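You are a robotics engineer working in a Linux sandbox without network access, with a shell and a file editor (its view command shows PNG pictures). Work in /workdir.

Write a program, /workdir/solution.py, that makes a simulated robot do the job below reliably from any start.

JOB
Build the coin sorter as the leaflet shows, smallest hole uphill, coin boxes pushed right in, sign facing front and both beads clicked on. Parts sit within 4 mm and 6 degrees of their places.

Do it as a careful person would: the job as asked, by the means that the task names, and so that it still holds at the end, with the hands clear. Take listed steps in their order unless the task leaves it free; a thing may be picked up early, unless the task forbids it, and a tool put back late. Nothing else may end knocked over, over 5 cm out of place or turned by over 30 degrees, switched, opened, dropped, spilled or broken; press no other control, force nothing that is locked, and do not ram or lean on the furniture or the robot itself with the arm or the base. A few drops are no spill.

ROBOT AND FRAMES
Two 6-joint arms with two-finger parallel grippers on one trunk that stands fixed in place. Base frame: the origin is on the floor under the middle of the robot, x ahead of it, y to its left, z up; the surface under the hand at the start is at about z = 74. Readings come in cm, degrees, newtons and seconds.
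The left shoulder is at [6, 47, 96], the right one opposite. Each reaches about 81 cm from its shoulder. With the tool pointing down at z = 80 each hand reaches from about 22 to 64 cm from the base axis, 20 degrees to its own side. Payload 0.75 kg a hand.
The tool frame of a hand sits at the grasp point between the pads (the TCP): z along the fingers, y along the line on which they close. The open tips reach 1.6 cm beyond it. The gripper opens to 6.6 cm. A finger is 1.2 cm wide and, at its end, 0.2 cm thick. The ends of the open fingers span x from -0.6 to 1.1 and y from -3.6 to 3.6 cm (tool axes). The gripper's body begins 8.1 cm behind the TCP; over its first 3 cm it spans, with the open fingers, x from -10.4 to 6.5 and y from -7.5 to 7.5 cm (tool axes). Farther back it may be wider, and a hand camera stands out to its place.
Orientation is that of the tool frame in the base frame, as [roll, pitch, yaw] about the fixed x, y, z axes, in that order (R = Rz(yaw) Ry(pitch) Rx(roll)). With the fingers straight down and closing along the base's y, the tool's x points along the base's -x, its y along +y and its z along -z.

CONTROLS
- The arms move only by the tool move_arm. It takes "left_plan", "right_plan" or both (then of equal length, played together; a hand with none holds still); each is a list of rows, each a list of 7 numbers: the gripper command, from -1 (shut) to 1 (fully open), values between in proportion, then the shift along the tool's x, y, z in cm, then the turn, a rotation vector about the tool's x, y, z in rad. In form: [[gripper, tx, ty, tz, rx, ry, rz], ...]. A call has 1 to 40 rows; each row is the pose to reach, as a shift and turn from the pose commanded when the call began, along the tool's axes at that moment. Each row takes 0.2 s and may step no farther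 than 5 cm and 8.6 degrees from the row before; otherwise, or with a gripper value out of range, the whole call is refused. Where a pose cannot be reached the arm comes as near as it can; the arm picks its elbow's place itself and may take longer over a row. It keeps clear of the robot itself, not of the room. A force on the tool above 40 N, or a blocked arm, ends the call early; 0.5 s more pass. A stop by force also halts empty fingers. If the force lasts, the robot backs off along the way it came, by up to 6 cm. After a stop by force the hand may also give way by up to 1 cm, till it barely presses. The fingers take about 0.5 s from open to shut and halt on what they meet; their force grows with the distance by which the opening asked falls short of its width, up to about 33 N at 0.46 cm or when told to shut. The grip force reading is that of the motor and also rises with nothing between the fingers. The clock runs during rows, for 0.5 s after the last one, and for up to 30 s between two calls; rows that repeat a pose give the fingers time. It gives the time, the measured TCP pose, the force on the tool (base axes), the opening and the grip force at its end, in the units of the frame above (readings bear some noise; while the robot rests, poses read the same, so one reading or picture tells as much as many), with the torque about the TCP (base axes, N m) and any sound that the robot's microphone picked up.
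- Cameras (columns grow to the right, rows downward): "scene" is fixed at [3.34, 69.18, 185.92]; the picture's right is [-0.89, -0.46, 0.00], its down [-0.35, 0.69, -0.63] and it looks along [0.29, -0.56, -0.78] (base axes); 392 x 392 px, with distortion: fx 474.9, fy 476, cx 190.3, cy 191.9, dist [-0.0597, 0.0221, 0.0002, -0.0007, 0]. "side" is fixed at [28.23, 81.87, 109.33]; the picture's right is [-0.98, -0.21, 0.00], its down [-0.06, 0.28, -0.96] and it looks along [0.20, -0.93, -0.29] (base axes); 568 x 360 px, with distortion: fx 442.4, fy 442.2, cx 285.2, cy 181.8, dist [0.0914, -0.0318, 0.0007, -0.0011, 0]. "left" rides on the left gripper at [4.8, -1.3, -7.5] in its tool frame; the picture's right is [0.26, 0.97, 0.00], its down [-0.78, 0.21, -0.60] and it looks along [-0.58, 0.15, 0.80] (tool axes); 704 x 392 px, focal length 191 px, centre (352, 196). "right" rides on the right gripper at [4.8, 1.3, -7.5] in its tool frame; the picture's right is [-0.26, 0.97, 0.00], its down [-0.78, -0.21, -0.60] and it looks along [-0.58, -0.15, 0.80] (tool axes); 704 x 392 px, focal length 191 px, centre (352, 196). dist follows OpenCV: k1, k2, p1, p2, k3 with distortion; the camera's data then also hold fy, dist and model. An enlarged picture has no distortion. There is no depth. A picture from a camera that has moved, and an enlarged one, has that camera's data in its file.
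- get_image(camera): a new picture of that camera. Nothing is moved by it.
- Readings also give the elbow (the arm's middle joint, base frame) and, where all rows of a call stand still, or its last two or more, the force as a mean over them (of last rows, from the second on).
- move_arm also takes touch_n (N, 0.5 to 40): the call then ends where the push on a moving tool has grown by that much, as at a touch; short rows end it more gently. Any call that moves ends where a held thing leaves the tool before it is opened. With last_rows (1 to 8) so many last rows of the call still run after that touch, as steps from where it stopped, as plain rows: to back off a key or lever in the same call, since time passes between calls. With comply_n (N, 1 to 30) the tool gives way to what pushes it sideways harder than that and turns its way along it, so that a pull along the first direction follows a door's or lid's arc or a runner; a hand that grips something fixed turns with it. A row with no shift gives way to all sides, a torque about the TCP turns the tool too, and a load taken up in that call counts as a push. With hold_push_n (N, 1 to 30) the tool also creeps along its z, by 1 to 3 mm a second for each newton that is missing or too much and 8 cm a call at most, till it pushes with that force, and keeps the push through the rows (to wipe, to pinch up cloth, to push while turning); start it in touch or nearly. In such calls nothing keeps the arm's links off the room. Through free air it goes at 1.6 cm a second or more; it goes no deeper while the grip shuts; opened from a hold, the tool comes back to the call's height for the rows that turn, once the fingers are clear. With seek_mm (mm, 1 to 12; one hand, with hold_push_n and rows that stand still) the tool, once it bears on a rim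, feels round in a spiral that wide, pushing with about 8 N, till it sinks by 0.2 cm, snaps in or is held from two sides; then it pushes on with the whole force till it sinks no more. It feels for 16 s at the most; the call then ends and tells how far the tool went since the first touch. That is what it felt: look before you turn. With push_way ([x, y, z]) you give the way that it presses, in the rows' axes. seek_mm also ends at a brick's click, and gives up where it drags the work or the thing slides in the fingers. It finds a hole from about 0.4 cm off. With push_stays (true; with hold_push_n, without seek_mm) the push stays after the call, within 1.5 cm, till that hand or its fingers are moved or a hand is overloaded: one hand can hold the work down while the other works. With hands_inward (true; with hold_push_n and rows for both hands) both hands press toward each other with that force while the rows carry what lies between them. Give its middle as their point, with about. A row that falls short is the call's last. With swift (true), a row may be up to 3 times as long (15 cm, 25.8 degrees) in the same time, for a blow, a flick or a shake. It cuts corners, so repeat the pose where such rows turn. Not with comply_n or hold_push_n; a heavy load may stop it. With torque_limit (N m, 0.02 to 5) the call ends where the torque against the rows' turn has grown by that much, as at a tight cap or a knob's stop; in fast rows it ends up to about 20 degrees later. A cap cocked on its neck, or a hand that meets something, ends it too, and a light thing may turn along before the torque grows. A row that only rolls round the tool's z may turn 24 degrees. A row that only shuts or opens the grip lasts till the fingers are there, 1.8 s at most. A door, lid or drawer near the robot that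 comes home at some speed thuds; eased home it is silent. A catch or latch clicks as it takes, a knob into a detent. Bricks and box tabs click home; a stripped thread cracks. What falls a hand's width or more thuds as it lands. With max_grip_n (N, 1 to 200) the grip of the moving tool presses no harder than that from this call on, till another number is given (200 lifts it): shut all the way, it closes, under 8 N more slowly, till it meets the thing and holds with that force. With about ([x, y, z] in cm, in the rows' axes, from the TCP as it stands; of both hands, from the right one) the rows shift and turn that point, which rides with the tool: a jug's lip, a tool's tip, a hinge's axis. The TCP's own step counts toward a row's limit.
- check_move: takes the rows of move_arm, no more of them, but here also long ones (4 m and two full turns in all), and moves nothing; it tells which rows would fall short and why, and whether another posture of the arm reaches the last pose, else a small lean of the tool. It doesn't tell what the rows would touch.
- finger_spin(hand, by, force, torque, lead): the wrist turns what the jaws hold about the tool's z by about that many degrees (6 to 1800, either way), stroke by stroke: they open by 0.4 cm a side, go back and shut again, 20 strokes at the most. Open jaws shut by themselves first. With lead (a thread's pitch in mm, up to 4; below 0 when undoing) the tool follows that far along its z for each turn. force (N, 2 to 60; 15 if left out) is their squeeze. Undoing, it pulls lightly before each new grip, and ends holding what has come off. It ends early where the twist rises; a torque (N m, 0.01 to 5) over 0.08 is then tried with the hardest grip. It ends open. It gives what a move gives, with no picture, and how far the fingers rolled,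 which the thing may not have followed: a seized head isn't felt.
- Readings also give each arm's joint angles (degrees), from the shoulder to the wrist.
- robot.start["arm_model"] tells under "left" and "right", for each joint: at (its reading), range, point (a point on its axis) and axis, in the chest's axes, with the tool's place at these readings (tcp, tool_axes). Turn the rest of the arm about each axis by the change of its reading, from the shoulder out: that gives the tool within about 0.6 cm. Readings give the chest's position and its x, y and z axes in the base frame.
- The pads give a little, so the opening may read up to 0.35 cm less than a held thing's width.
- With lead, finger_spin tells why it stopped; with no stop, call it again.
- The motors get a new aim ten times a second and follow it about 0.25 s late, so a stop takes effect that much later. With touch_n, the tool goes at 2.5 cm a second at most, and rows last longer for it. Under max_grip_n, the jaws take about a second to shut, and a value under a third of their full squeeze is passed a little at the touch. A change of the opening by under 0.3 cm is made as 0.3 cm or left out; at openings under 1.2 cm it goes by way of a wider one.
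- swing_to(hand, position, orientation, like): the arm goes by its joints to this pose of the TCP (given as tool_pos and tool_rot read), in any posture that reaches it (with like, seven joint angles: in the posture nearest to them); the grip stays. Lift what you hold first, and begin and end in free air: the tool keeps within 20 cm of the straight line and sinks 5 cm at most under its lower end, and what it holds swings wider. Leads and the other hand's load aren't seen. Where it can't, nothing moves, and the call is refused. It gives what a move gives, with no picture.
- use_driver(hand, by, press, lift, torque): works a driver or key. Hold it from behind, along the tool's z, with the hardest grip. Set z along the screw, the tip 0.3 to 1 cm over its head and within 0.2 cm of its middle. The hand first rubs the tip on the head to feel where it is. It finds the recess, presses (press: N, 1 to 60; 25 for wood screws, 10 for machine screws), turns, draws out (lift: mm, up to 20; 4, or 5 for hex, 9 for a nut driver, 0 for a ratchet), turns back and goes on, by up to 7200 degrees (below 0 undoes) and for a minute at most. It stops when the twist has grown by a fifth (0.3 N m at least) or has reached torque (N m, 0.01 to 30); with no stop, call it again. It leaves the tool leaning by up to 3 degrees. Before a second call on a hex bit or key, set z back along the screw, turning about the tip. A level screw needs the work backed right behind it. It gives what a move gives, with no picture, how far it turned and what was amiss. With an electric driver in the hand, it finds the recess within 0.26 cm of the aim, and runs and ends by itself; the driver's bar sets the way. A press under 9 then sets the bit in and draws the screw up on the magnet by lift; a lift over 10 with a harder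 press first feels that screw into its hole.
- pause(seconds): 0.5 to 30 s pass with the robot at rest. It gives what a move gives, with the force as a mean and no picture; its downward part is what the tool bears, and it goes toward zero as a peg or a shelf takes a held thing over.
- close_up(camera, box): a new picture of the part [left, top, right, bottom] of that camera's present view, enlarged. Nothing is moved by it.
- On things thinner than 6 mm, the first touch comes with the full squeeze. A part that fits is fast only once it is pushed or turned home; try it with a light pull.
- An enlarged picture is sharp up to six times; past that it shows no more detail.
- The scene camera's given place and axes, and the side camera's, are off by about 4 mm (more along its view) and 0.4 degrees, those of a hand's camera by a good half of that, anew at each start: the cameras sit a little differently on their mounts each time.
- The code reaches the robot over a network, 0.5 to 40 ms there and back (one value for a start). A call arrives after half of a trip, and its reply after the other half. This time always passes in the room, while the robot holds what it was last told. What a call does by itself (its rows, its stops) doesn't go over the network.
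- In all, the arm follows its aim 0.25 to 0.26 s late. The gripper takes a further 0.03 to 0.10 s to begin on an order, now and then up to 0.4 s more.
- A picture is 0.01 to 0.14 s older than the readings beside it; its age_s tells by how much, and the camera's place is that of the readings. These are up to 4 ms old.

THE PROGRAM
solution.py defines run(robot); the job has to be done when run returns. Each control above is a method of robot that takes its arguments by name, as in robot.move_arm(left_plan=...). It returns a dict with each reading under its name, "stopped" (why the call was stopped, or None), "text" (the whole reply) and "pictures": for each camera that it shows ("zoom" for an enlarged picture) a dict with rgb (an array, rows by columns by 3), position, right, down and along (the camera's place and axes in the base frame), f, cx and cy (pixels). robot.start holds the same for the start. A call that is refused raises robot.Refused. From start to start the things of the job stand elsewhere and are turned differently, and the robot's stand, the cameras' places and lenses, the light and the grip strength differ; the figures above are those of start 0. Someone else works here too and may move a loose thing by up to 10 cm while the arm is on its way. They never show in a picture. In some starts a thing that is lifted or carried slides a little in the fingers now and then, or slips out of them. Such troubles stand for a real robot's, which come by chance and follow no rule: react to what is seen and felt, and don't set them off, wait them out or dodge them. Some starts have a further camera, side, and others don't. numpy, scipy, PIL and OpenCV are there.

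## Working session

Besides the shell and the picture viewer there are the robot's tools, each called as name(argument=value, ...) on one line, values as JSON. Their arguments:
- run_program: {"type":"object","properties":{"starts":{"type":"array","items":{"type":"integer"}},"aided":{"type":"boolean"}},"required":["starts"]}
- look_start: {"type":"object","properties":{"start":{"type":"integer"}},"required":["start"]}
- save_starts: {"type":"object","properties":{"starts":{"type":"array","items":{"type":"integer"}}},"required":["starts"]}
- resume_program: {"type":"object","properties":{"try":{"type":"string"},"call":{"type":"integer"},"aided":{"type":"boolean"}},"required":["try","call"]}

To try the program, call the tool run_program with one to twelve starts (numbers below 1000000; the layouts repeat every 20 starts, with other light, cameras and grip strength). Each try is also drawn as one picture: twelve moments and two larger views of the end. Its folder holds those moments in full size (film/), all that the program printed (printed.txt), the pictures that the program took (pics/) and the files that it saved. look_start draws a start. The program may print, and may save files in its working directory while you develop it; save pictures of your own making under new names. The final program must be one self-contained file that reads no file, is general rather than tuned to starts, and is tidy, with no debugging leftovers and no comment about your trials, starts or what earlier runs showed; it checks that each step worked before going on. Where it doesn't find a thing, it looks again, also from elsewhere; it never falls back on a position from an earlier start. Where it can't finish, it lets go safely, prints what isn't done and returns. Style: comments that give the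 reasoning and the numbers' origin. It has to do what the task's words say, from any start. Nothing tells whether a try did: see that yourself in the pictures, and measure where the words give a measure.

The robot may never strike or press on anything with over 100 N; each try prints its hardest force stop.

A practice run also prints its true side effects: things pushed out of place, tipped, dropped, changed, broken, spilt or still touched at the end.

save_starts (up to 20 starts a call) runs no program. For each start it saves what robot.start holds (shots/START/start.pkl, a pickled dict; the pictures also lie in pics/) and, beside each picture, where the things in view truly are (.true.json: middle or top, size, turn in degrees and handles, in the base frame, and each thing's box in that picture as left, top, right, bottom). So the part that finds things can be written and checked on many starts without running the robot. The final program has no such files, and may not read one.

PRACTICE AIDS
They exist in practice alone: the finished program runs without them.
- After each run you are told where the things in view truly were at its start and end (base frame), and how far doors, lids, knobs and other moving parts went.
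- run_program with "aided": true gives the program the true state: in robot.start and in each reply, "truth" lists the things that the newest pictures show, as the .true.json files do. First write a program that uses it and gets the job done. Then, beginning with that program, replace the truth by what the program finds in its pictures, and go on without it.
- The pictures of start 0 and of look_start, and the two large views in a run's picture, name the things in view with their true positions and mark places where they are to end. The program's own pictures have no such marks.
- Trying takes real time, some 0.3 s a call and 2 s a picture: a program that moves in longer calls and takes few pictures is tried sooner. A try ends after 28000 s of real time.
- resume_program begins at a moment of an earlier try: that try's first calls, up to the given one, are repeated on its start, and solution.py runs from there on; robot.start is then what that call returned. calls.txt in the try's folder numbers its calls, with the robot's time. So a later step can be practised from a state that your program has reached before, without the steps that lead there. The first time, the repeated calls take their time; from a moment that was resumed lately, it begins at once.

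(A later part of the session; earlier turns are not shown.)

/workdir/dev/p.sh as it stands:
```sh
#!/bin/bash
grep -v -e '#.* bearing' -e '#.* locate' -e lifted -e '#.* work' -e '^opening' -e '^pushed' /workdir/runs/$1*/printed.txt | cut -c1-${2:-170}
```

```bash
cd /workdir; dev/p.sh 020 120 | grep -v -e '^ in [1-9]' -e '^pinch' -e '^--' -e '^settled' | tail -70
```

```text
camera [-0.16 -0.11 0.16 0.07 0.01 0.18] (np.float64(0.9317467469675589), np.float64(328.0))
  #0 find right tray 0.87/629 right t[-1.65 2.33 -0.  -0.  0.  5.07] right h[-0.14 -0.05 -0.3  0.12 -1.79 1.22]
  #1 find board 0.92/212 board[-1.53 3.47 -0.  0.  -0.  0.05] right h[-0.03 -0.08 -0.12 0.23 0.38 0.05]
  #2 find board 0.94/257 board[ 0.01 0.05 0.  -0.  -0.  -0.2 ] left ha[-0.18 -0.54 0.14 0.93 -0.13 -2.16]
  #3 find left tray 0.82/659 left tr[-1.87 3.43 -0.  0.  -0.  -0.66] left ha[-0.18 -0.06 -0.39 0.4  0.74 -0.22]
== stop wall right lean 35 [0.  0.  3.4] to [5.05 0.   0.  ]
 in 0.0 [0.13 0.11 0.06]
seen [-0.02 -0.05 0.  -0.29 -0.28 -0.09]
left at [-0.04 -0.  -0.01 0.36 0.48 -0.11]
== rib 5 left lean 55 [0.   0.   5.49] to [0.  5.2 0. ]
 in 0.0 [ 0.17 -0.28  0.95]
 in 0.0 [-0.05  0.07  0.05]
seen [ 0.  -0.04 0.01 -0.19 -0.16 -0.1 ]
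left at [ 0.13 -0.01 -0.01 -0.38 0.32 -0.2 ]
== rib 5 right lean 45 [0.   0.   5.49] to [  0.  -10.4   0. ]
 in 0.0 [0.01 0.   0.02]
seen [-0.  -0.  0.02 -0.53 0.11 -0.13]
left at [-0.03 -0.04 -0.01 0.45 0.3 -0.23]
== rib 4 left lean 55 [0.  0.  6.4] to [0.  5.2 0. ]
 in 0.0 [-0.03  0.08  0.03]
seen [ 0.03 -0.  0.01 0.06 -0.09 -0.15]
left at [ 0.12 0.  -0.02 0.05 -0.07 -0.22]
== rib 4 right lean 45 [0.  0.  6.4] to [ 0.  -5.2  0. ]
 in 0.0 [-0.04 -0.07 -0.02]
seen [-0.01 -0.03 0.01 -0.5  0.2 -0.09]
left at [-0.01 -0.04 -0.02 0.65 0.39 -0.18]
== rib 3 left lean 55 [-1.2   0.    7.32] to [0. 0. 0.]
 in 0.0 [-0.    0.06 -0.04]
seen [-0.05 -0.04 -0.01 -0.28 0.25 0.28]
left at [ 0.05 -0.05 -0.01 0.05 -0.02 0.22]
== rib 2 left lean 55 [0.   0.   8.24] to [0.  5.2 0. ]
 in 0.0 [ 0.02 -0.03  0.14]
seen [ 0.02 0.02 -0.09 -0.06 0.24 -0.29]
left at [-0.03 0.  0.  0.  -0.09 -0.34]
== rib 1 left lean 30 [0.   0.   9.15] to [ 0.  10.4  0. ]
 in 0.0 [-0.16 -0.37  0.07]
seen [-0.1 -0.01 0.17 -0.57 -1.12 -0.52]
left at [ 0.  -0.04 0.  1.34 0.27 -0.06]
== ramp right lean 25 [0.   0.9  0.45] to [0.   1.78 9.09]
 in 0.0 [-0.04  0.06  0.07]
seen [ 0.03 0.04 0.05 -0.07 -0.16 0.25]
left at [ 0.  0.04 0.03 0.06 -0.14 0.35]
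== back rail right lean 30 [ 0.   -2.6   2.59] to [2.9  0.   7.92]
 in 0.0 [ 0.1  -0.    0.04]
seen [ 0.02 0.15 0.07 0.32 -0.51 0.2 ]
left at [ 0.04 -0.02 0.02 -0.37 -0.09 0.02]
== front rail right lean 20 [ 0.   -7.8   1.67] to [-2.9   0.    7.92]
 in 0.0 [-0.01 -0.    0.06]
seen [ 0.04 0.05 0.03 0.09 -0.2  0.07]
left at [0.02 0.  0.01 0.26 0.59 0.38]
== slot block left lean 35 [0.  0.  1.3] to [ 0.   10.6  13.14]
 in 0.0 [0.1  0.01 0.11]
seen [ 0.1  0.08 0.06 0.03 0.18 -0.3 ]
left at [ 0.03 0.08 0.03 -0.02 0.56 -0.02]
== green box left lean 45 [-5.6  0.   1.7] to [0.25 2.6  0.  ]
 in 0.0 [0.03 0.09 0.06]
seen [ 0.16 0.05 0.24 0.33 -0.74 0.01]
left at [ 0.14 0.06 0.03 0.01 0.33 -0.08]
== green box right lean 45 [-5.6  0.   1.7] to [ 0.25 -2.6   0.  ]
 in 0.0 [ 0.   -0.05  0.05]
seen [ 0.07 0.05 0.04 -0.32 -0.07 -0.21]
left at [-0.01 0.04 0.03 0.26 0.16 -0.56]
== blue box left lean 45 [-5.6  0.   1.7] to [0.25 2.6  0.  ]
 in 0.0 [ 0.02 -0.04  0.05]
seen [-0.02 0.09 0.07 -0.14 -0.33 -0.49]
left at [-0.01 0.08 0.01 0.09 0.26 0.21]
== blue box right lean 45 [-5.6  0.   1.7] to [ 0.25 -7.8   0.  ]
 in 0.0 [ 0.03 -0.14  0.05]
seen [ 0.01 -0.32 0.29 0.31 -2.16 -1.1 ]
TROUBLE the board is not where it was
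```

```bash
cd /workdir; ls; wc -l src/*.py
```

```text
dev
exp
pics
runs
shots
solution.py
src
start0
tr.py
tr2.py
  182 src/10_geom.py
  151 src/20_shapes.py
  377 src/30_vision.py
   62 src/40_chain.py
  230 src/45_arm.py
  100 src/48_kit.py
  209 src/50_scene.py
   85 src/60_steps.py
  175 src/70_work.py
 1571 total
```

```bash
cd /workdir; cat src/10_geom.py src/20_shapes.py
```

```text
import itertools
from dataclasses import dataclass, replace

import cv2
import numpy as np
from scipy.spatial import ConvexHull
from scipy.spatial.transform import Rotation

# --------------------------------------------------------------------------------------
# Poses. All lengths are cm; a pose is a 4 x 4 matrix; a twist is (shift, rotation vector).
# --------------------------------------------------------------------------------------

DEG = np.pi / 180
inv = np.linalg.inv
norm = np.linalg.norm


def pose(p=(0, 0, 0), R=None):
    T = np.eye(4)
    T[:3, 3] = p
    if R is not None:
        T[:3, :3] = R
    return T


def shift(x=0.0, y=0.0, z=0.0):
    return pose((x, y, z))


def turn(axis, degrees):
    return from_twist(np.r_[0, 0, 0, np.eye(3)["xyz".index(axis)] * degrees * DEG])


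def from_twist(t):
    return pose(t[:3], cv2.Rodrigues(np.array(t[3:], float))[0])


def to_twist(T):
    return np.r_[T[:3, 3], Rotation.from_matrix(T[:3, :3]).as_rotvec()]


def apply(T, points):
    return np.asarray(points, float) @ T[:3, :3].T + T[:3, 3]


def difference(A, B):
    """The shift and turn, both along the outer axes, that take pose B to pose A."""
    return np.r_[A[:3, 3] - B[:3, 3], Rotation.from_matrix(A[:3, :3] @ B[:3, :3].T).as_rotvec()]


def nudged(T, t):
    """Pose T shifted and turned about its own origin, along the outer axes."""
    return pose(T[:3, 3] + t[:3], from_twist(t)[:3, :3] @ T[:3, :3])


def yaw_of(T):
    return np.arctan2(T[1, 0], T[0, 0]) / DEG


# --------------------------------------------------------------------------------------
# Shapes: flat-faced solids whose edges are looked for in the pictures.
# --------------------------------------------------------------------------------------


class Shape:
    """A solid made of prisms and turned bodies. Each face has a material; each edge knows its two faces."""

    def __init__(self):
        self.points, self.faces, self.edge_list, self.bounds = [], [], [], []

    def _add_points(self, points):
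        first = len(self.points)
        self.points.extend(points)
        return list(range(first, len(self.points)))

    def _add_bounds(self, index):
        points = np.array(self.points)[index]
        self.bounds.append((points.min(0), points.max(0)))

    def _add_face(self, loops, material):
        self.faces.append((loops, material))
        return len(self.faces) - 1

    def prism(self, outline, axis, low, high, cap, side, holes=(), inner="dark", seen=True):
        """An outline pulled along an axis; its coordinates are (y, z), (z, x) or (x, y) for axis x, y or z."""
        k = "xyz".index(axis)
        rings = []
        for n, loop in enumerate([outline, *holes]):
            loop = np.array(loop, float)
            area = np.sum(loop[:, 0] * np.roll(loop[:, 1], -1) - loop[:, 1] * np.roll(loop[:, 0], -1))
            if (area > 0) != (n == 0):
                loop = loop[::-1]
            ends = [self._add_points(np.roll(np.c_[np.full(len(loop), w), loop], k, axis=1)) for w in (low, high)]
            rings.append((loop, *ends))
        return self._join(rings, cap, side, inner, seen)

    def loft(self, lower, upper, material):
        """The solid between two level outlines of (x, y, z) points, anticlockwise. Only its outline is looked for."""
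        rings = [(np.array(lower)[:, :2], self._add_points(lower), self._add_points(upper))]
        self._join(rings, material, material, None, True)
        self.edge_list = [(*edge[:4], False) for edge in self.edge_list]
        return self

    def _join(self, rings, cap, side, inner, seen):
        self._add_bounds(rings[0][1] + rings[0][2])
        bottom = self._add_face([ring[1][::-1] for ring in rings], cap)
        top = self._add_face([ring[2] for ring in rings], cap)
        for n, (loop, lo, hi) in enumerate(rings):
            m = len(loop)
            walls = [self._add_face([[lo[i], lo[(i + 1) % m], hi[(i + 1) % m], hi[i]]], inner if n else side)
                     for i in range(m)]
            if not seen:
                continue
            for i in range(m):
                j = (i + 1) % m
                self.edge_list.append((hi[i], hi[j], top, walls[i], True))
                self.edge_list.append((lo[j], lo[i], bottom, walls[i], True))
                a, b = loop[i] - loop[i - 1], loop[j] - loop[i]
                if n == 0:
                    self.edge_list.append((lo[i], hi[i], walls[i - 1], walls[i], a @ b < 0.7 * norm(a) * norm(b)))
        return self

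    def block(self, x, y, z, cap, side=None, **more):
        return self.prism(rectangle(x, y), "z", z[0], z[1], cap, side or cap, **more)

    def turned(self, profile, material, sides=20):
        """A body of revolution about z from (radius, height) pairs, bottom first. Only its outline is looked for."""
        rings = [self._add_points(np.c_[circle(0, 0, r, sides), np.full(sides, z)]) for r, z in profile]
        bands = [[self._add_face([rings[0][::-1]], material)] * sides]
        for lo, hi in zip(rings, rings[1:]):
            self._add_bounds(lo + hi)
            bands.append([self._add_face([[lo[i], lo[(i + 1) % sides], hi[(i + 1) % sides], hi[i]]], material)
                          for i in range(sides)])
        bands.append([self._add_face([rings[-1]], material)] * sides)
        for n, ring in enumerate(rings):
            for i in range(sides):
                self.edge_list.append((ring[(i + 1) % sides], ring[i], bands[n][i], bands[n + 1][i], False))
                if n + 1 < len(rings):
                    self.edge_list.append((ring[i], rings[n + 1][i], bands[n + 1][i - 1], bands[n + 1][i], False))
        return self

    def hull(self, points, material):
        """The convex hull of points. It hides what lies behind it; its edges are not looked for."""
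        index, hull = self._add_points(points), ConvexHull(points)
        self._add_bounds(index)
        for corners, plane in zip(hull.simplices, hull.equations):
            a, b, c = hull.points[corners]
            outward = np.cross(b - a, c - a) @ plane[:3] > 0
            self._add_face([[index[i] for i in (corners if outward else corners[::-1])]], material)
        return self

    def done(self):
        self.points = np.array(self.points)
        edges = np.array(self.edge_list, int).reshape(-1, 5)
        self.edge_ends, self.edge_faces, self.edge_sharp = edges[:, :2], edges[:, 2:4], edges[:, 4] > 0
        normals = []
        for loops, _ in self.faces:
            p = self.points[loops[0]]
            n = np.cross(p, np.roll(p, -1, axis=0)).sum(0)
            normals.append(n / max(norm(n), 1e-9))
        self.normals = np.array(normals)
        self.anchors = np.array([self.points[loops[0][0]] for loops, _ in self.faces])
        self.bounds = np.array(self.bounds)
        self.middle = (self.points.min(0) + self.points.max(0)) / 2
        # The skin stands for the solid when it is moved among others: points along its edges, about 0.8 cm apart.
        skin = np.concatenate([np.linspace(a, b, int(norm(a - b) / 0.8) + 2) for loops, _ in self.faces
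                               for a, b in zip(self.points[loops[0]], np.roll(self.points[loops[0]], 1, 0))])
        self.skin = skin[np.unique(np.rint(skin / 0.5), axis=0, return_index=True)[1]]
        return self


def rectangle(u, v):
    return [(u[0], v[0]), (u[1], v[0]), (u[1], v[1]), (u[0], v[1])]


def circle(u, v, radius, sides=20):
    a = np.arange(sides) * 2 * np.pi / sides
    return np.c_[u + radius * np.cos(a), v + radius * np.sin(a)]


def around(middle, size):
    return middle - size / 2, middle + size / 2
# --------------------------------------------------------------------------------------
# The kit, as the leaflet names it. Its sizes are measured from enlarged pictures of the parts.
# On the board, x points to the back, y to the left (uphill), and z starts at its top face.
# --------------------------------------------------------------------------------------

TABLE = 74.0                  # height of the table, from the robot's description
CARD = 0.6                    # wall, ribs and rails are cut from card this thick
SLOT = 0.68                   # width of the slots and notches that take it
TAB = 1.27                    # length of the tabs
PITCH = 5.2                   # from rib to rib
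TILT = 10.0                   # slope of the ramp in degrees
SLOPE = np.tan(TILT * DEG)
NOTCH = 1.8                   # depth of the notches in ribs and rails
BOARD = 1.4                   # thickness of the board
WALL_X, RAIL_X, POST_X, POST_Y = 5.05, 2.9, 6.9, 7.5
SEAT_Y, SEAT_Z = 10.6, 5.82   # the block's seat on a rail, from the top of the rail's middle notch
COLLAR, POST_LENGTH, SIGN_HEIGHT, BEAD_HEIGHT = 13.78, 19.5, 4.4, 1.8
FLOOR = 0.4                   # of the trays


def rib_y(k):
    return (2 - k) * PITCH


def rib_top(k):
    return 9.72 + SLOPE * rib_y(k)


def mirrored(half):
    return half + [(-u, v) for u, v in half[::-1]]


def tab_outline(middle, length):
    a, b = around(middle, length)
    return [(a, 0), (a, 0.5 - TAB), (a + 0.3, -TAB), (b - 0.3, -TAB), (b, 0.5 - TAB), (b, 0)]


def board_shape():
    slots = [rectangle(around(0, 5.1), around(rib_y(k), SLOT)) for k in range(5)]
    slots += [rectangle(around(WALL_X, SLOT), around(y, 3.1)) for y in (-5, 5)]
    shape = Shape().block((-6, 8.2), (-12.5, 12.5), (-BOARD, 0), "wood", holes=slots)
    for y in (-POST_Y, POST_Y):
        shape.block(around(POST_X, 2.2), around(y, 2.2), (0, 3.4), "wood", holes=[circle(POST_X, y, 0.43, 12)])
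    return shape.done()


def wall_shape():
    outline = tab_outline(-5, 3) + tab_outline(5, 3) + [(10.7, 0), (10.7, 5.03), (-10.7, 5.03), (-10.7, 0)]
    return Shape().prism(outline, "x", *around(0, CARD), "card", "flute").done()


def rib_shape(k):
    """Rib k from the left. Four have a bed for the ramp between two lugs; the last has a raised stop instead."""
    top, (inner, outer) = rib_top(k), around(RAIL_X, SLOT)
    half = [(4.6, 0), (4.6, top), (outer + 0.2, top), (outer, top - 0.3), (outer, top - NOTCH), (inner, top - NOTCH),
            (inner, top - 0.3), (inner - 0.2, top)]
    half += [(2.1, top), (1.96, top - 0.3), (1.96, top - 1)] if k < 4 else [(2.0, top), (1.6, top + 0.82)]
    outline = tab_outline(0, 5) + mirrored(half)
    return Shape().prism([(z, x) for x, z in outline], "y", *around(0, CARD), "card", "flute").done()


def ramp_shape():
    holes = [circle(0, 6.25 - 5.27 * k, 0.79 + 0.22 * k) for k in range(4)]
    return Shape().block((-1.9, 1.9), (-11.8, 11.8), (0, 0.9), "white", "flute", holes=holes).done()


def rail_shape():
    """The origin is at the top of the middle notch."""
    def lower(y, lift=0.0):
        return y, SLOPE * y - NOTCH + lift

    outline = [lower(-11.8, 6.02), lower(6.2, 6.02), (7.4, 6.52), (8.23, 6.52), (8.33, SEAT_Z), (12.86, SEAT_Z),
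               (12.97, 6.52), (13.5, 6.52), lower(13.5)]
    for y in map(rib_y, range(5)):
        outline += [lower(y + 0.66), lower(y + 0.36, 0.47), (y + 0.36, SLOPE * y), (y - 0.36, SLOPE * y),
                    lower(y - 0.36, 0.47), lower(y - 0.66)]
    return Shape().prism(outline + [lower(-11.8)], "x", *around(0, CARD), "teal", "flute").done()


def block_shape():
    slot = rectangle((-1.58, 1.58), (-0.18, 0.18))
    shape = Shape().block((-3.2, 3.2), (-2.2, 2.2), (0.6, 2.4), "orange", "flute", holes=[slot])
    return shape.block((-2.5, 2.5), (-2.2, 2.2), (0, 0.6), "flute").done()


def box_shape():
    hollow = rectangle((-4.22, 4.22), (-1.87, 1.87))
    shape = Shape().block((-4.5, 4.5), (-2.15, 2.15), (0.15, 3.4), "paint", holes=[hollow], inner="paint")
    shape.block((-4.5, 4.5), (-2.15, 2.15), (0, 0.15), "paint")
    return shape.block((-6.3, -4.5), (-0.9, 0.9), (0.8, 2.6), "wood").done()


def post_shape():
    profile = [(0.25, 0), (0.4, 0.4), (0.4, COLLAR - 1), (0.8, COLLAR - 1), (0.8, COLLAR), (0.4, COLLAR),
               (0.4, 18.3), (0.3, 18.31), (0.3, 19), (0.1, POST_LENGTH)]
    return Shape().turned(profile, "wood", 12).done()


def sign_shape():
    holes = [circle(0, y, 0.49, 12) for y in (-POST_Y, POST_Y)]
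    return Shape().block((-0.8, 0.8), (-9.5, 9.5), (0, SIGN_HEIGHT), "wood", holes=holes).done()


def bead_shape():
    return Shape().turned([(0.9, 0), (0.9, 1.5), (0.8, 1.71), (0.6, BEAD_HEIGHT)], "red").done()


def tray_shape(x, holders):
    inside = (x[0] + 0.4, x[1] - 0.4), (-13.6, 13.6)
    shape = Shape().block(x, (-14, 14), (0, 0.7), "tray", holes=[rectangle(*inside)], inner="tray")
    shape.bounds.clear()   # the rim's box would fill the tray, and the rim is too low to be in the way
    shape.block(*inside, (0, FLOOR), "tray", seen=False)
    for x, y, top in holders:
        shape.block(x, y, (FLOOR, top), "tray")
    return shape.done()


def left_tray_shape():
    return tray_shape((-16.35, 16.35), [(around(11, 7), around(0, 24), 0.6 + TAB)])


def right_tray_shape():
    return tray_shape((-9, 23.5), [(around(0, 2), around(0, 16), 0.6 + TAB),
                                   (around(13, 9), around(-11.25, CARD), 4.6), (around(13, 9), around(9.55, CARD), 7.7),
                                   (around(20.5, 2.2), around(-5, 2.2), 3.8), (around(20.5, 2.2), around(5, 2.2), 3.8)])


def finger_shape(side):
    """In tool axes, from the finger's inner face. The tapered end is exact; the rest is a little too large."""
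    def own(points):
        return (np.array(points) * [1, side, 1])[::side]

    shape = Shape().loft(own([(-2.03, 0.5, -3.6), (1.87, 0.46, -3.6), (1.87, 2.56, -3.6), (-2.03, 2.36, -3.6)]),
                         own([(-0.12, -0.045, 1.6), (0.88, -0.045, 1.6), (0.88, 0.1, 1.6), (-0.12, 0.1, 1.6)]), "finger")
    for outline in ([(1.9, -3.3), (2.6, -4.0), (2.85, -4.9), (2.6, -5.7), (2.1, -6.1)],
                    [(-2.1, -3.4), (1.9, -3.4), (-3, -6), (2.1, -6), (-3, -9), (2.1, -9)]):
        shape.hull(own([(x, y, z) for x, z in outline for y in (0.4, 2.7)]), "finger")
    return shape.done()


def hand_shape(camera_y):
    """The gripper's body in tool axes: the bar that the fingers run on, the wrist, the camera and the far bracket."""
    shape = Shape().block((-4, 3.5), (-7.5, 7.5), (-11, -8.1), "arm", seen=False)
    shape.block((-3.2, 3.2), (-4, 4), (-23, -11), "arm", seen=False)
    shape.block((3.9, 6.5), around(camera_y, 2.6), (-10.3, -7), "arm", seen=False)
    bracket = [(-10.9, -10.7), (-12, -13.2), (-7.5, -15.2), (-3, -14.5), (-3, -12.6)]
    return shape.hull(np.array([(x, y, z) for x, z in bracket for y in (-2.3, 2.3)]), "arm").done()


def plain_block(x, y, z):
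    return Shape().block(x, y, z, "arm", seen=False).done()
```

```bash
cd /workdir; cat src/30_vision.py
```

```text
# --------------------------------------------------------------------------------------
# Seeing: a tree of frames carries shapes and cameras; the free ones are moved until the
# shapes' edges lie on the edges in the pictures.
# --------------------------------------------------------------------------------------


# Brightness and two colour differences of log RGB, scaled so that both kinds of step count alike.
OPPONENT = np.array([[1 / 3, 1 / 3, 1 / 3], [1, -1, 0], [0.577, 0.577, -1.155]], np.float32)
RANDOM = np.random.default_rng(0)


class Frame:
    """A pose relative to a parent frame, perhaps with a shape."""

    def __init__(self, name, parent=None, local=None, shape=None):
        self.name, self.parent, self.shape = name, parent, shape
        self.local = np.eye(4) if local is None else local.copy()

    def world(self):
        return self.local if self.parent is None else self.parent.world() @ self.local

    def chain(self):
        return [self] + (self.parent.chain() if self.parent else [])

    def put(self, world_pose):
        self.local = world_pose.copy() if self.parent is None else inv(self.parent.world()) @ world_pose

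    def attach(self, parent):
        here = self.world()
        self.parent = parent
        self.put(here)


def slack(cm, degrees):
    """Standard deviations of a pose along and about its own axes; each argument is one number or three."""
    return np.r_[np.broadcast_to(cm, 3), np.broadcast_to(degrees, 3) * DEG] + 1e-5


class View:
    """One picture, with the frame of the camera that took it (x right, y down, z ahead)."""

    NEAR = 0.8   # nothing nearer to the lens than this is drawn

    def __init__(self, rgb, f, cx, cy, camera):
        self.rgb, self.f, self.camera = rgb, f, camera
        self.centre = np.array([cx, cy]) - 0.5   # pixel centres lie at half numbers
        self.height, self.width = rgb.shape[:2]
        self.colour = cv2.GaussianBlur(rgb.astype(np.float32), (0, 0), 0.6)
        self.maps = {}

    def project(self, points):
        return self.centre + self.f * points[..., :2] / np.maximum(points[..., 2:], 1e-3)

    def pixel_of(self, world_points):
        return self.project(apply(inv(self.camera.world()), world_points))

    def rays(self, pixels):
        return np.concatenate([(pixels - self.centre) / self.f, np.ones(pixels.shape[:-1] + (1,))], -1)

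    def inside(self, pixels, margin=0):
        return np.all((pixels >= margin) & (pixels <= [self.width - 1 - margin, self.height - 1 - margin]), -1)

    def sample(self, image, pixels):
        flat = pixels.reshape(len(pixels), -1, 2).astype(np.float32)
        values = cv2.remap(image, flat[..., 0], flat[..., 1], cv2.INTER_LINEAR, borderMode=cv2.BORDER_REPLICATE)
        return values.reshape(pixels.shape[:-1] + image.shape[2:])

    def clipped(self, loop):
        if loop[:, 2].min() >= self.NEAR:
            return loop
        out = []
        for a, b in zip(loop, np.roll(loop, -1, axis=0)):
            if a[2] >= self.NEAR:
                out.append(a)
            if (a[2] >= self.NEAR) != (b[2] >= self.NEAR):
                out.append(a + (b - a) * (self.NEAR - a[2]) / (b[2] - a[2]))
        return np.array(out).reshape(-1, 3)

    def render(self, frames):
        """Notes for each pixel the nearest face (0: none), and for each face its plane, material and owner."""
        self.face_at = np.zeros((self.height, self.width), np.int32)
        nearness = np.zeros((self.height, self.width), np.float32)
        planes, self.face_material, self.face_owner = [np.zeros(3)], ["none"], [None]
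        u = ((np.arange(self.width) - self.centre[0]) / self.f).astype(np.float32)
        v = ((np.arange(self.height) - self.centre[1]) / self.f).astype(np.float32)
        to_camera = inv(self.camera.world())
        for frame in frames:
            shape, T = frame.shape, to_camera @ frame.world()
            points, normals = apply(T, shape.points), shape.normals @ T[:3, :3].T
            pixels, in_front = self.project(points), points[:, 2].min() >= self.NEAR
            if points[:, 2].max() < self.NEAR or in_front and (
                    np.any(pixels.max(0) < 0) or np.any(pixels.min(0) > [self.width, self.height])):
                continue
            offsets = np.sum(normals * apply(T, shape.anchors), 1)
            for k in np.flatnonzero(offsets < -1e-3):
                loops, material = shape.faces[k]
                loops = [pixels[loop] if in_front else self.project(self.clipped(points[loop])) for loop in loops]
                if len(loops[0]) < 3:
                    continue
                x0, y0 = np.maximum(loops[0].min(0), 0).astype(int)
                x1, y1 = np.minimum(loops[0].max(0) + 2, [self.width, self.height]).astype(int)
                if x1 <= x0 or y1 <= y0:
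                    continue
                mask = np.zeros((y1 - y0, x1 - x0), np.uint8)
                cv2.fillPoly(mask, [np.rint((p - [x0, y0]) * 16).astype(np.int32) for p in loops if len(p)], 1, 8, 4)
                a, b, c = plane = normals[k] / offsets[k]
                near = np.float32(a) * u[x0:x1] + (np.float32(b) * v[y0:y1, None] + np.float32(c))
                np.minimum(near, 1 / max(points[shape.faces[k][0][0], 2].min(), self.NEAR), out=near)
                wins = (mask > 0) & (near > nearness[y0:y1, x0:x1])
                nearness[y0:y1, x0:x1][wins] = near[wins]
                self.face_at[y0:y1, x0:x1][wins] = len(planes)
                planes.append(plane)
                self.face_material.append(material)
                self.face_owner.append(frame)
        self.face_plane, self.face_material = np.array(planes), np.array(self.face_material)

    def faces_at(self, pixels):
        x, y = np.rint(pixels).astype(int).T
        return self.face_at[np.clip(y, 0, self.height - 1), np.clip(x, 0, self.width - 1)]

    def edge_points(self, frame, spacing=4.0):
        """Points on the visible edges of a frame's shape, after render()."""
        shape, T = frame.shape, inv(self.camera.world()) @ frame.world()
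        facing = np.sum((shape.normals @ T[:3, :3].T) * apply(T, shape.anchors), 1) < 0
        front = facing[shape.edge_faces].sum(1)
        edges = np.flatnonzero((front == 1) | (front == 2) & shape.edge_sharp)
        ends = apply(T, shape.points)[shape.edge_ends[edges]]
        keep = ends[:, :, 2].min(1) > self.NEAR
        edges, ends = edges[keep], ends[keep]
        span = np.diff(self.project(ends), axis=1)[:, 0]
        length = norm(span, axis=1)
        counts = np.minimum(length / spacing + edges * 0.618 % 1, 150).astype(int)   # short edges take turns
        which = np.repeat(np.arange(len(edges)), counts)
        along = (np.arange(len(which)) - np.repeat(np.cumsum(counts) - counts, counts) + 0.5) / counts[which]
        depth = ends[which, :, 2]
        along = along * depth[:, 0] / (along * depth[:, 0] + (1 - along) * depth[:, 1])
        points = ends[which, 0] + along[:, None] * (ends[which, 1] - ends[which, 0])
        pixels = self.project(points)
        tangent = span[which] / length[which, None]
        normal = tangent @ np.array([[0.0, 1.0], [-1.0, 0.0]])
        keep = self.inside(pixels, 3) & (points[:, 2] > 3.5)   # nearer to the lens, a hair's breadth is many pixels
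        # A point is dropped where a face on either side of it lies in front of it.
        rays, sides = self.rays(pixels), []
        depth = points[:, 2] - np.where(shape.edge_sharp[edges[which]], 0.12, 0.6)
        for step in (-1.6 * normal, 1.6 * normal, -2.5 * tangent, 2.5 * tangent):
            sides.append(self.faces_at(pixels + step))
            keep &= np.sum(self.face_plane[sides[-1]] * rays, 1) * depth < 1
        unit = self.face_plane / np.maximum(norm(self.face_plane, axis=1, keepdims=True), 1e-9)
        materials = self.face_material[np.stack(sides[:2], 1)]
        alike = materials[:, 0] == materials[:, 1]
        keep &= ~alike | (np.sum(unit[sides[0]] * unit[sides[1]], 1) < 0.9)
        keep &= np.any(materials != "dark", 1) & np.any(materials != "none", 1)
        return Edges(frame, apply(inv(T), points[keep]), normal[keep], materials[keep],
                     np.where(alike, 0.4, 1.0)[keep], edges[which][keep], along[keep])

    def edge_candidates(self, edges, reach):
        """Looks across each edge point for steps of colour. Gives the offsets (px) and strengths of the best three."""
        pixels = self.pixel_of(apply(edges.frame.world(), edges.points))
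        steps = np.arange(-reach - 3, reach + 4.0)
        tangent = edges.normal @ np.array([[0.0, -1.0], [1.0, 0.0]])
        spots = (pixels[:, None, None] + steps[:, None, None] * edges.normal[:, None, None]
                 + np.array([-1.5, 0, 1.5])[:, None] * tangent[:, None, None])
        plain = self.sample(self.colour, spots).mean(2)
        profile = np.log(plain + 25)
        strength = norm((plain[:, 2:] - plain[:, :-2]) @ OPPONENT.T, axis=2)
        before, here, after = strength[:, 1:-3], strength[:, 2:-2], strength[:, 3:-1]
        peak = (here > before) & (here >= after)
        offsets = steps[3:-3] + np.clip(0.5 * (before - after) / np.minimum(before - 2 * here + after, -1e-6), -.5, .5)
        # Steps of under 0.04 in the logarithm are grain; from 0.25 on a step counts in full.
        contrast = norm((profile[:, 4:-2] - profile[:, 2:-4]) @ OPPONENT.T, axis=2)
        quality = peak * np.clip((contrast - 0.04) / 0.2, 0, 1) ** 0.7
        best = np.argsort(-quality, 1)[:, :4]
        across = np.sum(pixels * edges.normal, 1)[:, None]
        return across + np.take_along_axis(offsets, best, 1), np.take_along_axis(quality, best, 1)

    def edge_maps(self, spread):
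        """For eight directions, how clear an edge lies within spread px of each pixel; nearer ones count more."""
        if not self.maps:
            logs = np.log(self.colour + 25)
            logs = cv2.transform(logs, OPPONENT)
            gx, gy = (cv2.Sobel(logs, cv2.CV_32F, *d, scale=0.25) for d in ((1, 0), (0, 1)))
            xx, xy, yy = (cv2.GaussianBlur((a * b).sum(2), (3, 3), 0.6) for a, b in ((gx, gx), (gx, gy), (gy, gy)))
            angle = 0.5 * np.arctan2(2 * xy, xx - yy)
            clear = np.clip((np.sqrt(np.sqrt((xx - yy) ** 2 + 4 * xy ** 2)) - 0.05) / 0.2, 0, 1)
            self.maps[0] = np.array([clear * np.maximum(np.cos(2 * (angle - np.float32(k * np.pi / 8))), 0) ** 4
                                     for k in range(8)])
        if spread not in self.maps:
            disc = cv2.getStructuringElement(cv2.MORPH_ELLIPSE, (2 * (spread // 2) + 1,) * 2)
            near = np.array([cv2.GaussianBlur(cv2.dilate(m, disc), (0, 0), spread / 2.5) for m in self.maps[0]])
            # In clutter every direction answers; that proves nothing.
            self.maps[spread] = near - 0.7 * near.mean(0)
        return self.maps[spread]


class Edges:
    """Edge points of one frame in one view: place in the frame, direction across, material on both sides."""

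    def __init__(self, frame, points, normal, materials, weight, index, along):
        self.frame, self.points, self.normal, self.materials, self.weight = frame, points, normal, materials, weight
        self.index, self.along = index, along


def pose_jacobian(frame, world_points):
    """How world points move when the frame is shifted along and turned about its own axes."""
    T = frame.world()
    R = T[:3, :3]
    J = np.empty((len(world_points), 3, 6))
    J[:, :, :3] = R
    for k in range(3):
        J[:, :, 3 + k] = np.cross(R[:, k], world_points - T[:3, 3])
    return J


class Fit:
    """Fits free frames to pictures.

    sights: (view, frames that are drawn in it, those of them whose edges count).
    free: {frame: slack}; each is held to its present pose by that much.
    """

    def __init__(self, sights, free):
        self.sights, self.free = sights, list(free)
        self.prior = [frame.local.copy() for frame in self.free]
        self.stiffness = 1 / np.concatenate([free[frame] for frame in self.free]) ** 2
        self.groups, self.covariance, self.support = [], None, {}

    def draw(self):
        self.groups = []
        for view, drawn, counted in self.sights:
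            view.render(drawn)
            for frame in counted:
                edges = view.edge_points(frame)
                if len(edges.points):
                    self.groups.append((view, edges))

    def departure(self):
        return np.concatenate([to_twist(inv(T) @ frame.local) for T, frame in zip(self.prior, self.free)])

    def linearised(self, view, edges):
        """Where the edge points lie across their edges (px), and how that changes with the free frames."""
        points = apply(edges.frame.world(), edges.points)
        C = view.camera.world()
        seen = apply(inv(C), points)
        across = np.sum(view.project(seen) * edges.normal, 1)
        slope = np.c_[edges.normal, -np.sum(edges.normal * seen[:, :2], 1) / seen[:, 2]] * view.f / seen[:, 2:]
        slope = slope @ C[:3, :3].T
        J = np.zeros((len(points), 6 * len(self.free)))
        moves_thing, moves_camera = edges.frame.chain(), view.camera.chain()
        for k, frame in enumerate(self.free):
            sign = (frame in moves_thing) - (frame in moves_camera)
            if sign:
                J[:, 6 * k:6 * k + 6] = sign * np.einsum("ni,nij->nj", slope, pose_jacobian(frame, points))
        return across, J

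    def settle(self, reach, widths):
        """Finds edges within reach px, then pulls the frames to them, heeding ever nearer ones only."""
        found = [view.edge_candidates(edges, reach) for view, edges in self.groups]
        for width in widths:
            H, g = np.diag(self.stiffness), -self.stiffness * self.departure()
            self.support = {}
            for (view, edges), (places, quality) in zip(self.groups, found):
                across, J = self.linearised(view, edges)
                gaps = places - across[:, None]
                belief = quality * np.exp(-0.5 * (gaps / width) ** 2)
                share = belief / (belief.sum(1, keepdims=True) + 0.15)
                # Neighbouring points err together, so about four of them count as one measurement.
                weight = edges.weight / (4 * max(width, 0.7) ** 2)
                H += J.T @ (J * (weight * share.sum(1))[:, None])
                g += J.T @ (weight * np.sum(share * gaps, 1))
                hits = np.max(quality * np.exp(-0.5 * (gaps / 1.2) ** 2), 1)
                self.support[edges.frame] = self.support.get(edges.frame, 0) + np.array(
                    [edges.weight @ hits, edges.weight.sum()])
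            self.covariance = inv(H)
            step = self.covariance @ g
            for k, frame in enumerate(self.free):
                frame.local = frame.local @ from_twist(step[6 * k:6 * k + 6])

    def refine(self, reach=6):
        self.draw()
        self.settle(reach, np.geomspace(reach / 2, 1.5, 6))
        self.draw()
        self.settle(3, (1.3, 1.0, 0.8, 0.7, 0.7))
        return self

    def guesses(self, frames, count=2500, keep=3):
        """Samples poses of some free frames within their slack and narrows in on the best few."""
        self.draw()
        columns = np.concatenate([6 * self.free.index(f) + np.arange(6) for f in frames])
        sigma = self.stiffness[columns] ** -0.5
        total = sum(len(edges.points) for _, edges in self.groups)
        if not total:
            return []
        probes = []
        for view, edges in self.groups:
            pick = RANDOM.random(len(edges.points)) < 350 / total
            if pick.any():
                bins = np.rint(np.arctan2(edges.normal[pick, 1], edges.normal[pick, 0]) * 8 / np.pi).astype(int) % 8
                probes.append((view, edges.frame, edges.points[pick], bins, edges.weight[pick]))

        def poses(frame, moved):
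            local = moved.get(frame, frame.local[None])
            return local if frame.parent is None else poses(frame.parent, moved) @ local

        def locals_at(twists):
            moved = {}
            for k, frame in enumerate(frames):
                step = np.tile(np.eye(4), (len(twists), 1, 1))
                step[:, :3, :3] = Rotation.from_rotvec(twists[:, 6 * k + 3:6 * k + 6]).as_matrix()
                step[:, :3, 3] = twists[:, 6 * k:6 * k + 3]
                moved[frame] = frame.local @ step
            return moved

        def pixels_at(twists):
            moved = locals_at(twists)
            for view, frame, points, bins, weight in probes:
                T = (inv(poses(view.camera, moved)) @ poses(frame, moved)).astype(np.float32)
                seen = points.astype(np.float32) @ T[:, :3, :3].transpose(0, 2, 1) + T[:, None, :3, 3]
                yield view, np.broadcast_to(view.project(seen), (len(twists), len(points), 2)), bins, weight

        def scores(twists, spread):
            value = 0
            for view, pixels, bins, weight in pixels_at(twists):
                x, y = np.clip(pixels + 0.5, 0, [view.width - 1, view.height - 1]).astype(int).transpose(2, 0, 1)
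                value = value + (view.edge_maps(spread)[bins, y, x] * view.inside(pixels, 1)) @ weight
            return value / min(total, 350) - 0.002 * np.sum((twists / sigma) ** 2, 1)

        # How far the picture moves with each coordinate: steps are then scaled to move it by a given amount.
        unit = np.concatenate([p for _, p, _, _ in pixels_at(np.r_[[0 * sigma], np.diag(sigma * 0.01)])], 1)
        motion = (unit[1:] - unit[0]).reshape(len(sigma), -1) * 100
        metric = motion @ motion.T / unit.shape[1]

        def best_distinct(twists, value, apart, number):
            chosen = []
            for k in np.argsort(-value)[:600]:
                gaps = (twists[chosen] - twists[k]) / sigma
                if np.all(np.sum(gaps @ metric * gaps, 1) > apart ** 2):
                    chosen.append(k)
                    if len(chosen) == number:
                        break
            return twists[chosen]

        # The farther the picture may be off, the more blurred are the edges that the first samples are scored on.
        off = np.sqrt(np.trace(metric))
        rounds = (21, 11, 5) if off > 35 else (11, 5, 3) if off > 12 else (5, 3)
        twists = RANDOM.standard_normal((count, len(sigma))) * sigma * 1.2
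        twists[0] = 0
        value = scores(twists, rounds[0])
        for spread in (rounds[0], *rounds, rounds[-1]):
            leaders = best_distinct(twists, value, spread, 12)
            root = np.linalg.cholesky(inv(np.eye(len(sigma)) * 2 + metric / (0.45 * spread) ** 2))
            twists = np.repeat(leaders, 60, 0)
            twists += RANDOM.standard_normal(twists.shape) @ root.T * sigma * (np.arange(len(twists)) % 60 > 0)[:, None]
            value = scores(twists, spread)
        leaders = best_distinct(twists, value, 4, keep)
        moved = locals_at(leaders)
        return [{frame: moved[frame][k] for frame in frames} for k in range(len(leaders))]

    def search(self, frames, **how):
        """Refines from each of the best guesses and keeps the result that the pictures bear out best."""
        start, best = [frame.local.copy() for frame in self.free], None
        for guess in self.guesses(frames, **how):
            for frame, local in zip(self.free, start):
                frame.local = guess.get(frame, local).copy()
            share, total = self.refine().agreement()
            merit = (share - 0.25) * total - self.stiffness @ self.departure() ** 2
            if best is None or merit > best[0]:
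                best = merit, [frame.local.copy() for frame in self.free], self.support, self.covariance
        if best:
            _, found, self.support, self.covariance = best
            for frame, local in zip(self.free, found):
                frame.local = local
        return self

    def agreement(self, frames=None):
        """The share (0..1) of the expected edges that the pictures show, and how many points were expected."""
        hits, total = sum((self.support[f] for f in self.support if frames is None or f in frames), np.zeros(2))
        return hits / max(total, 1), total
```

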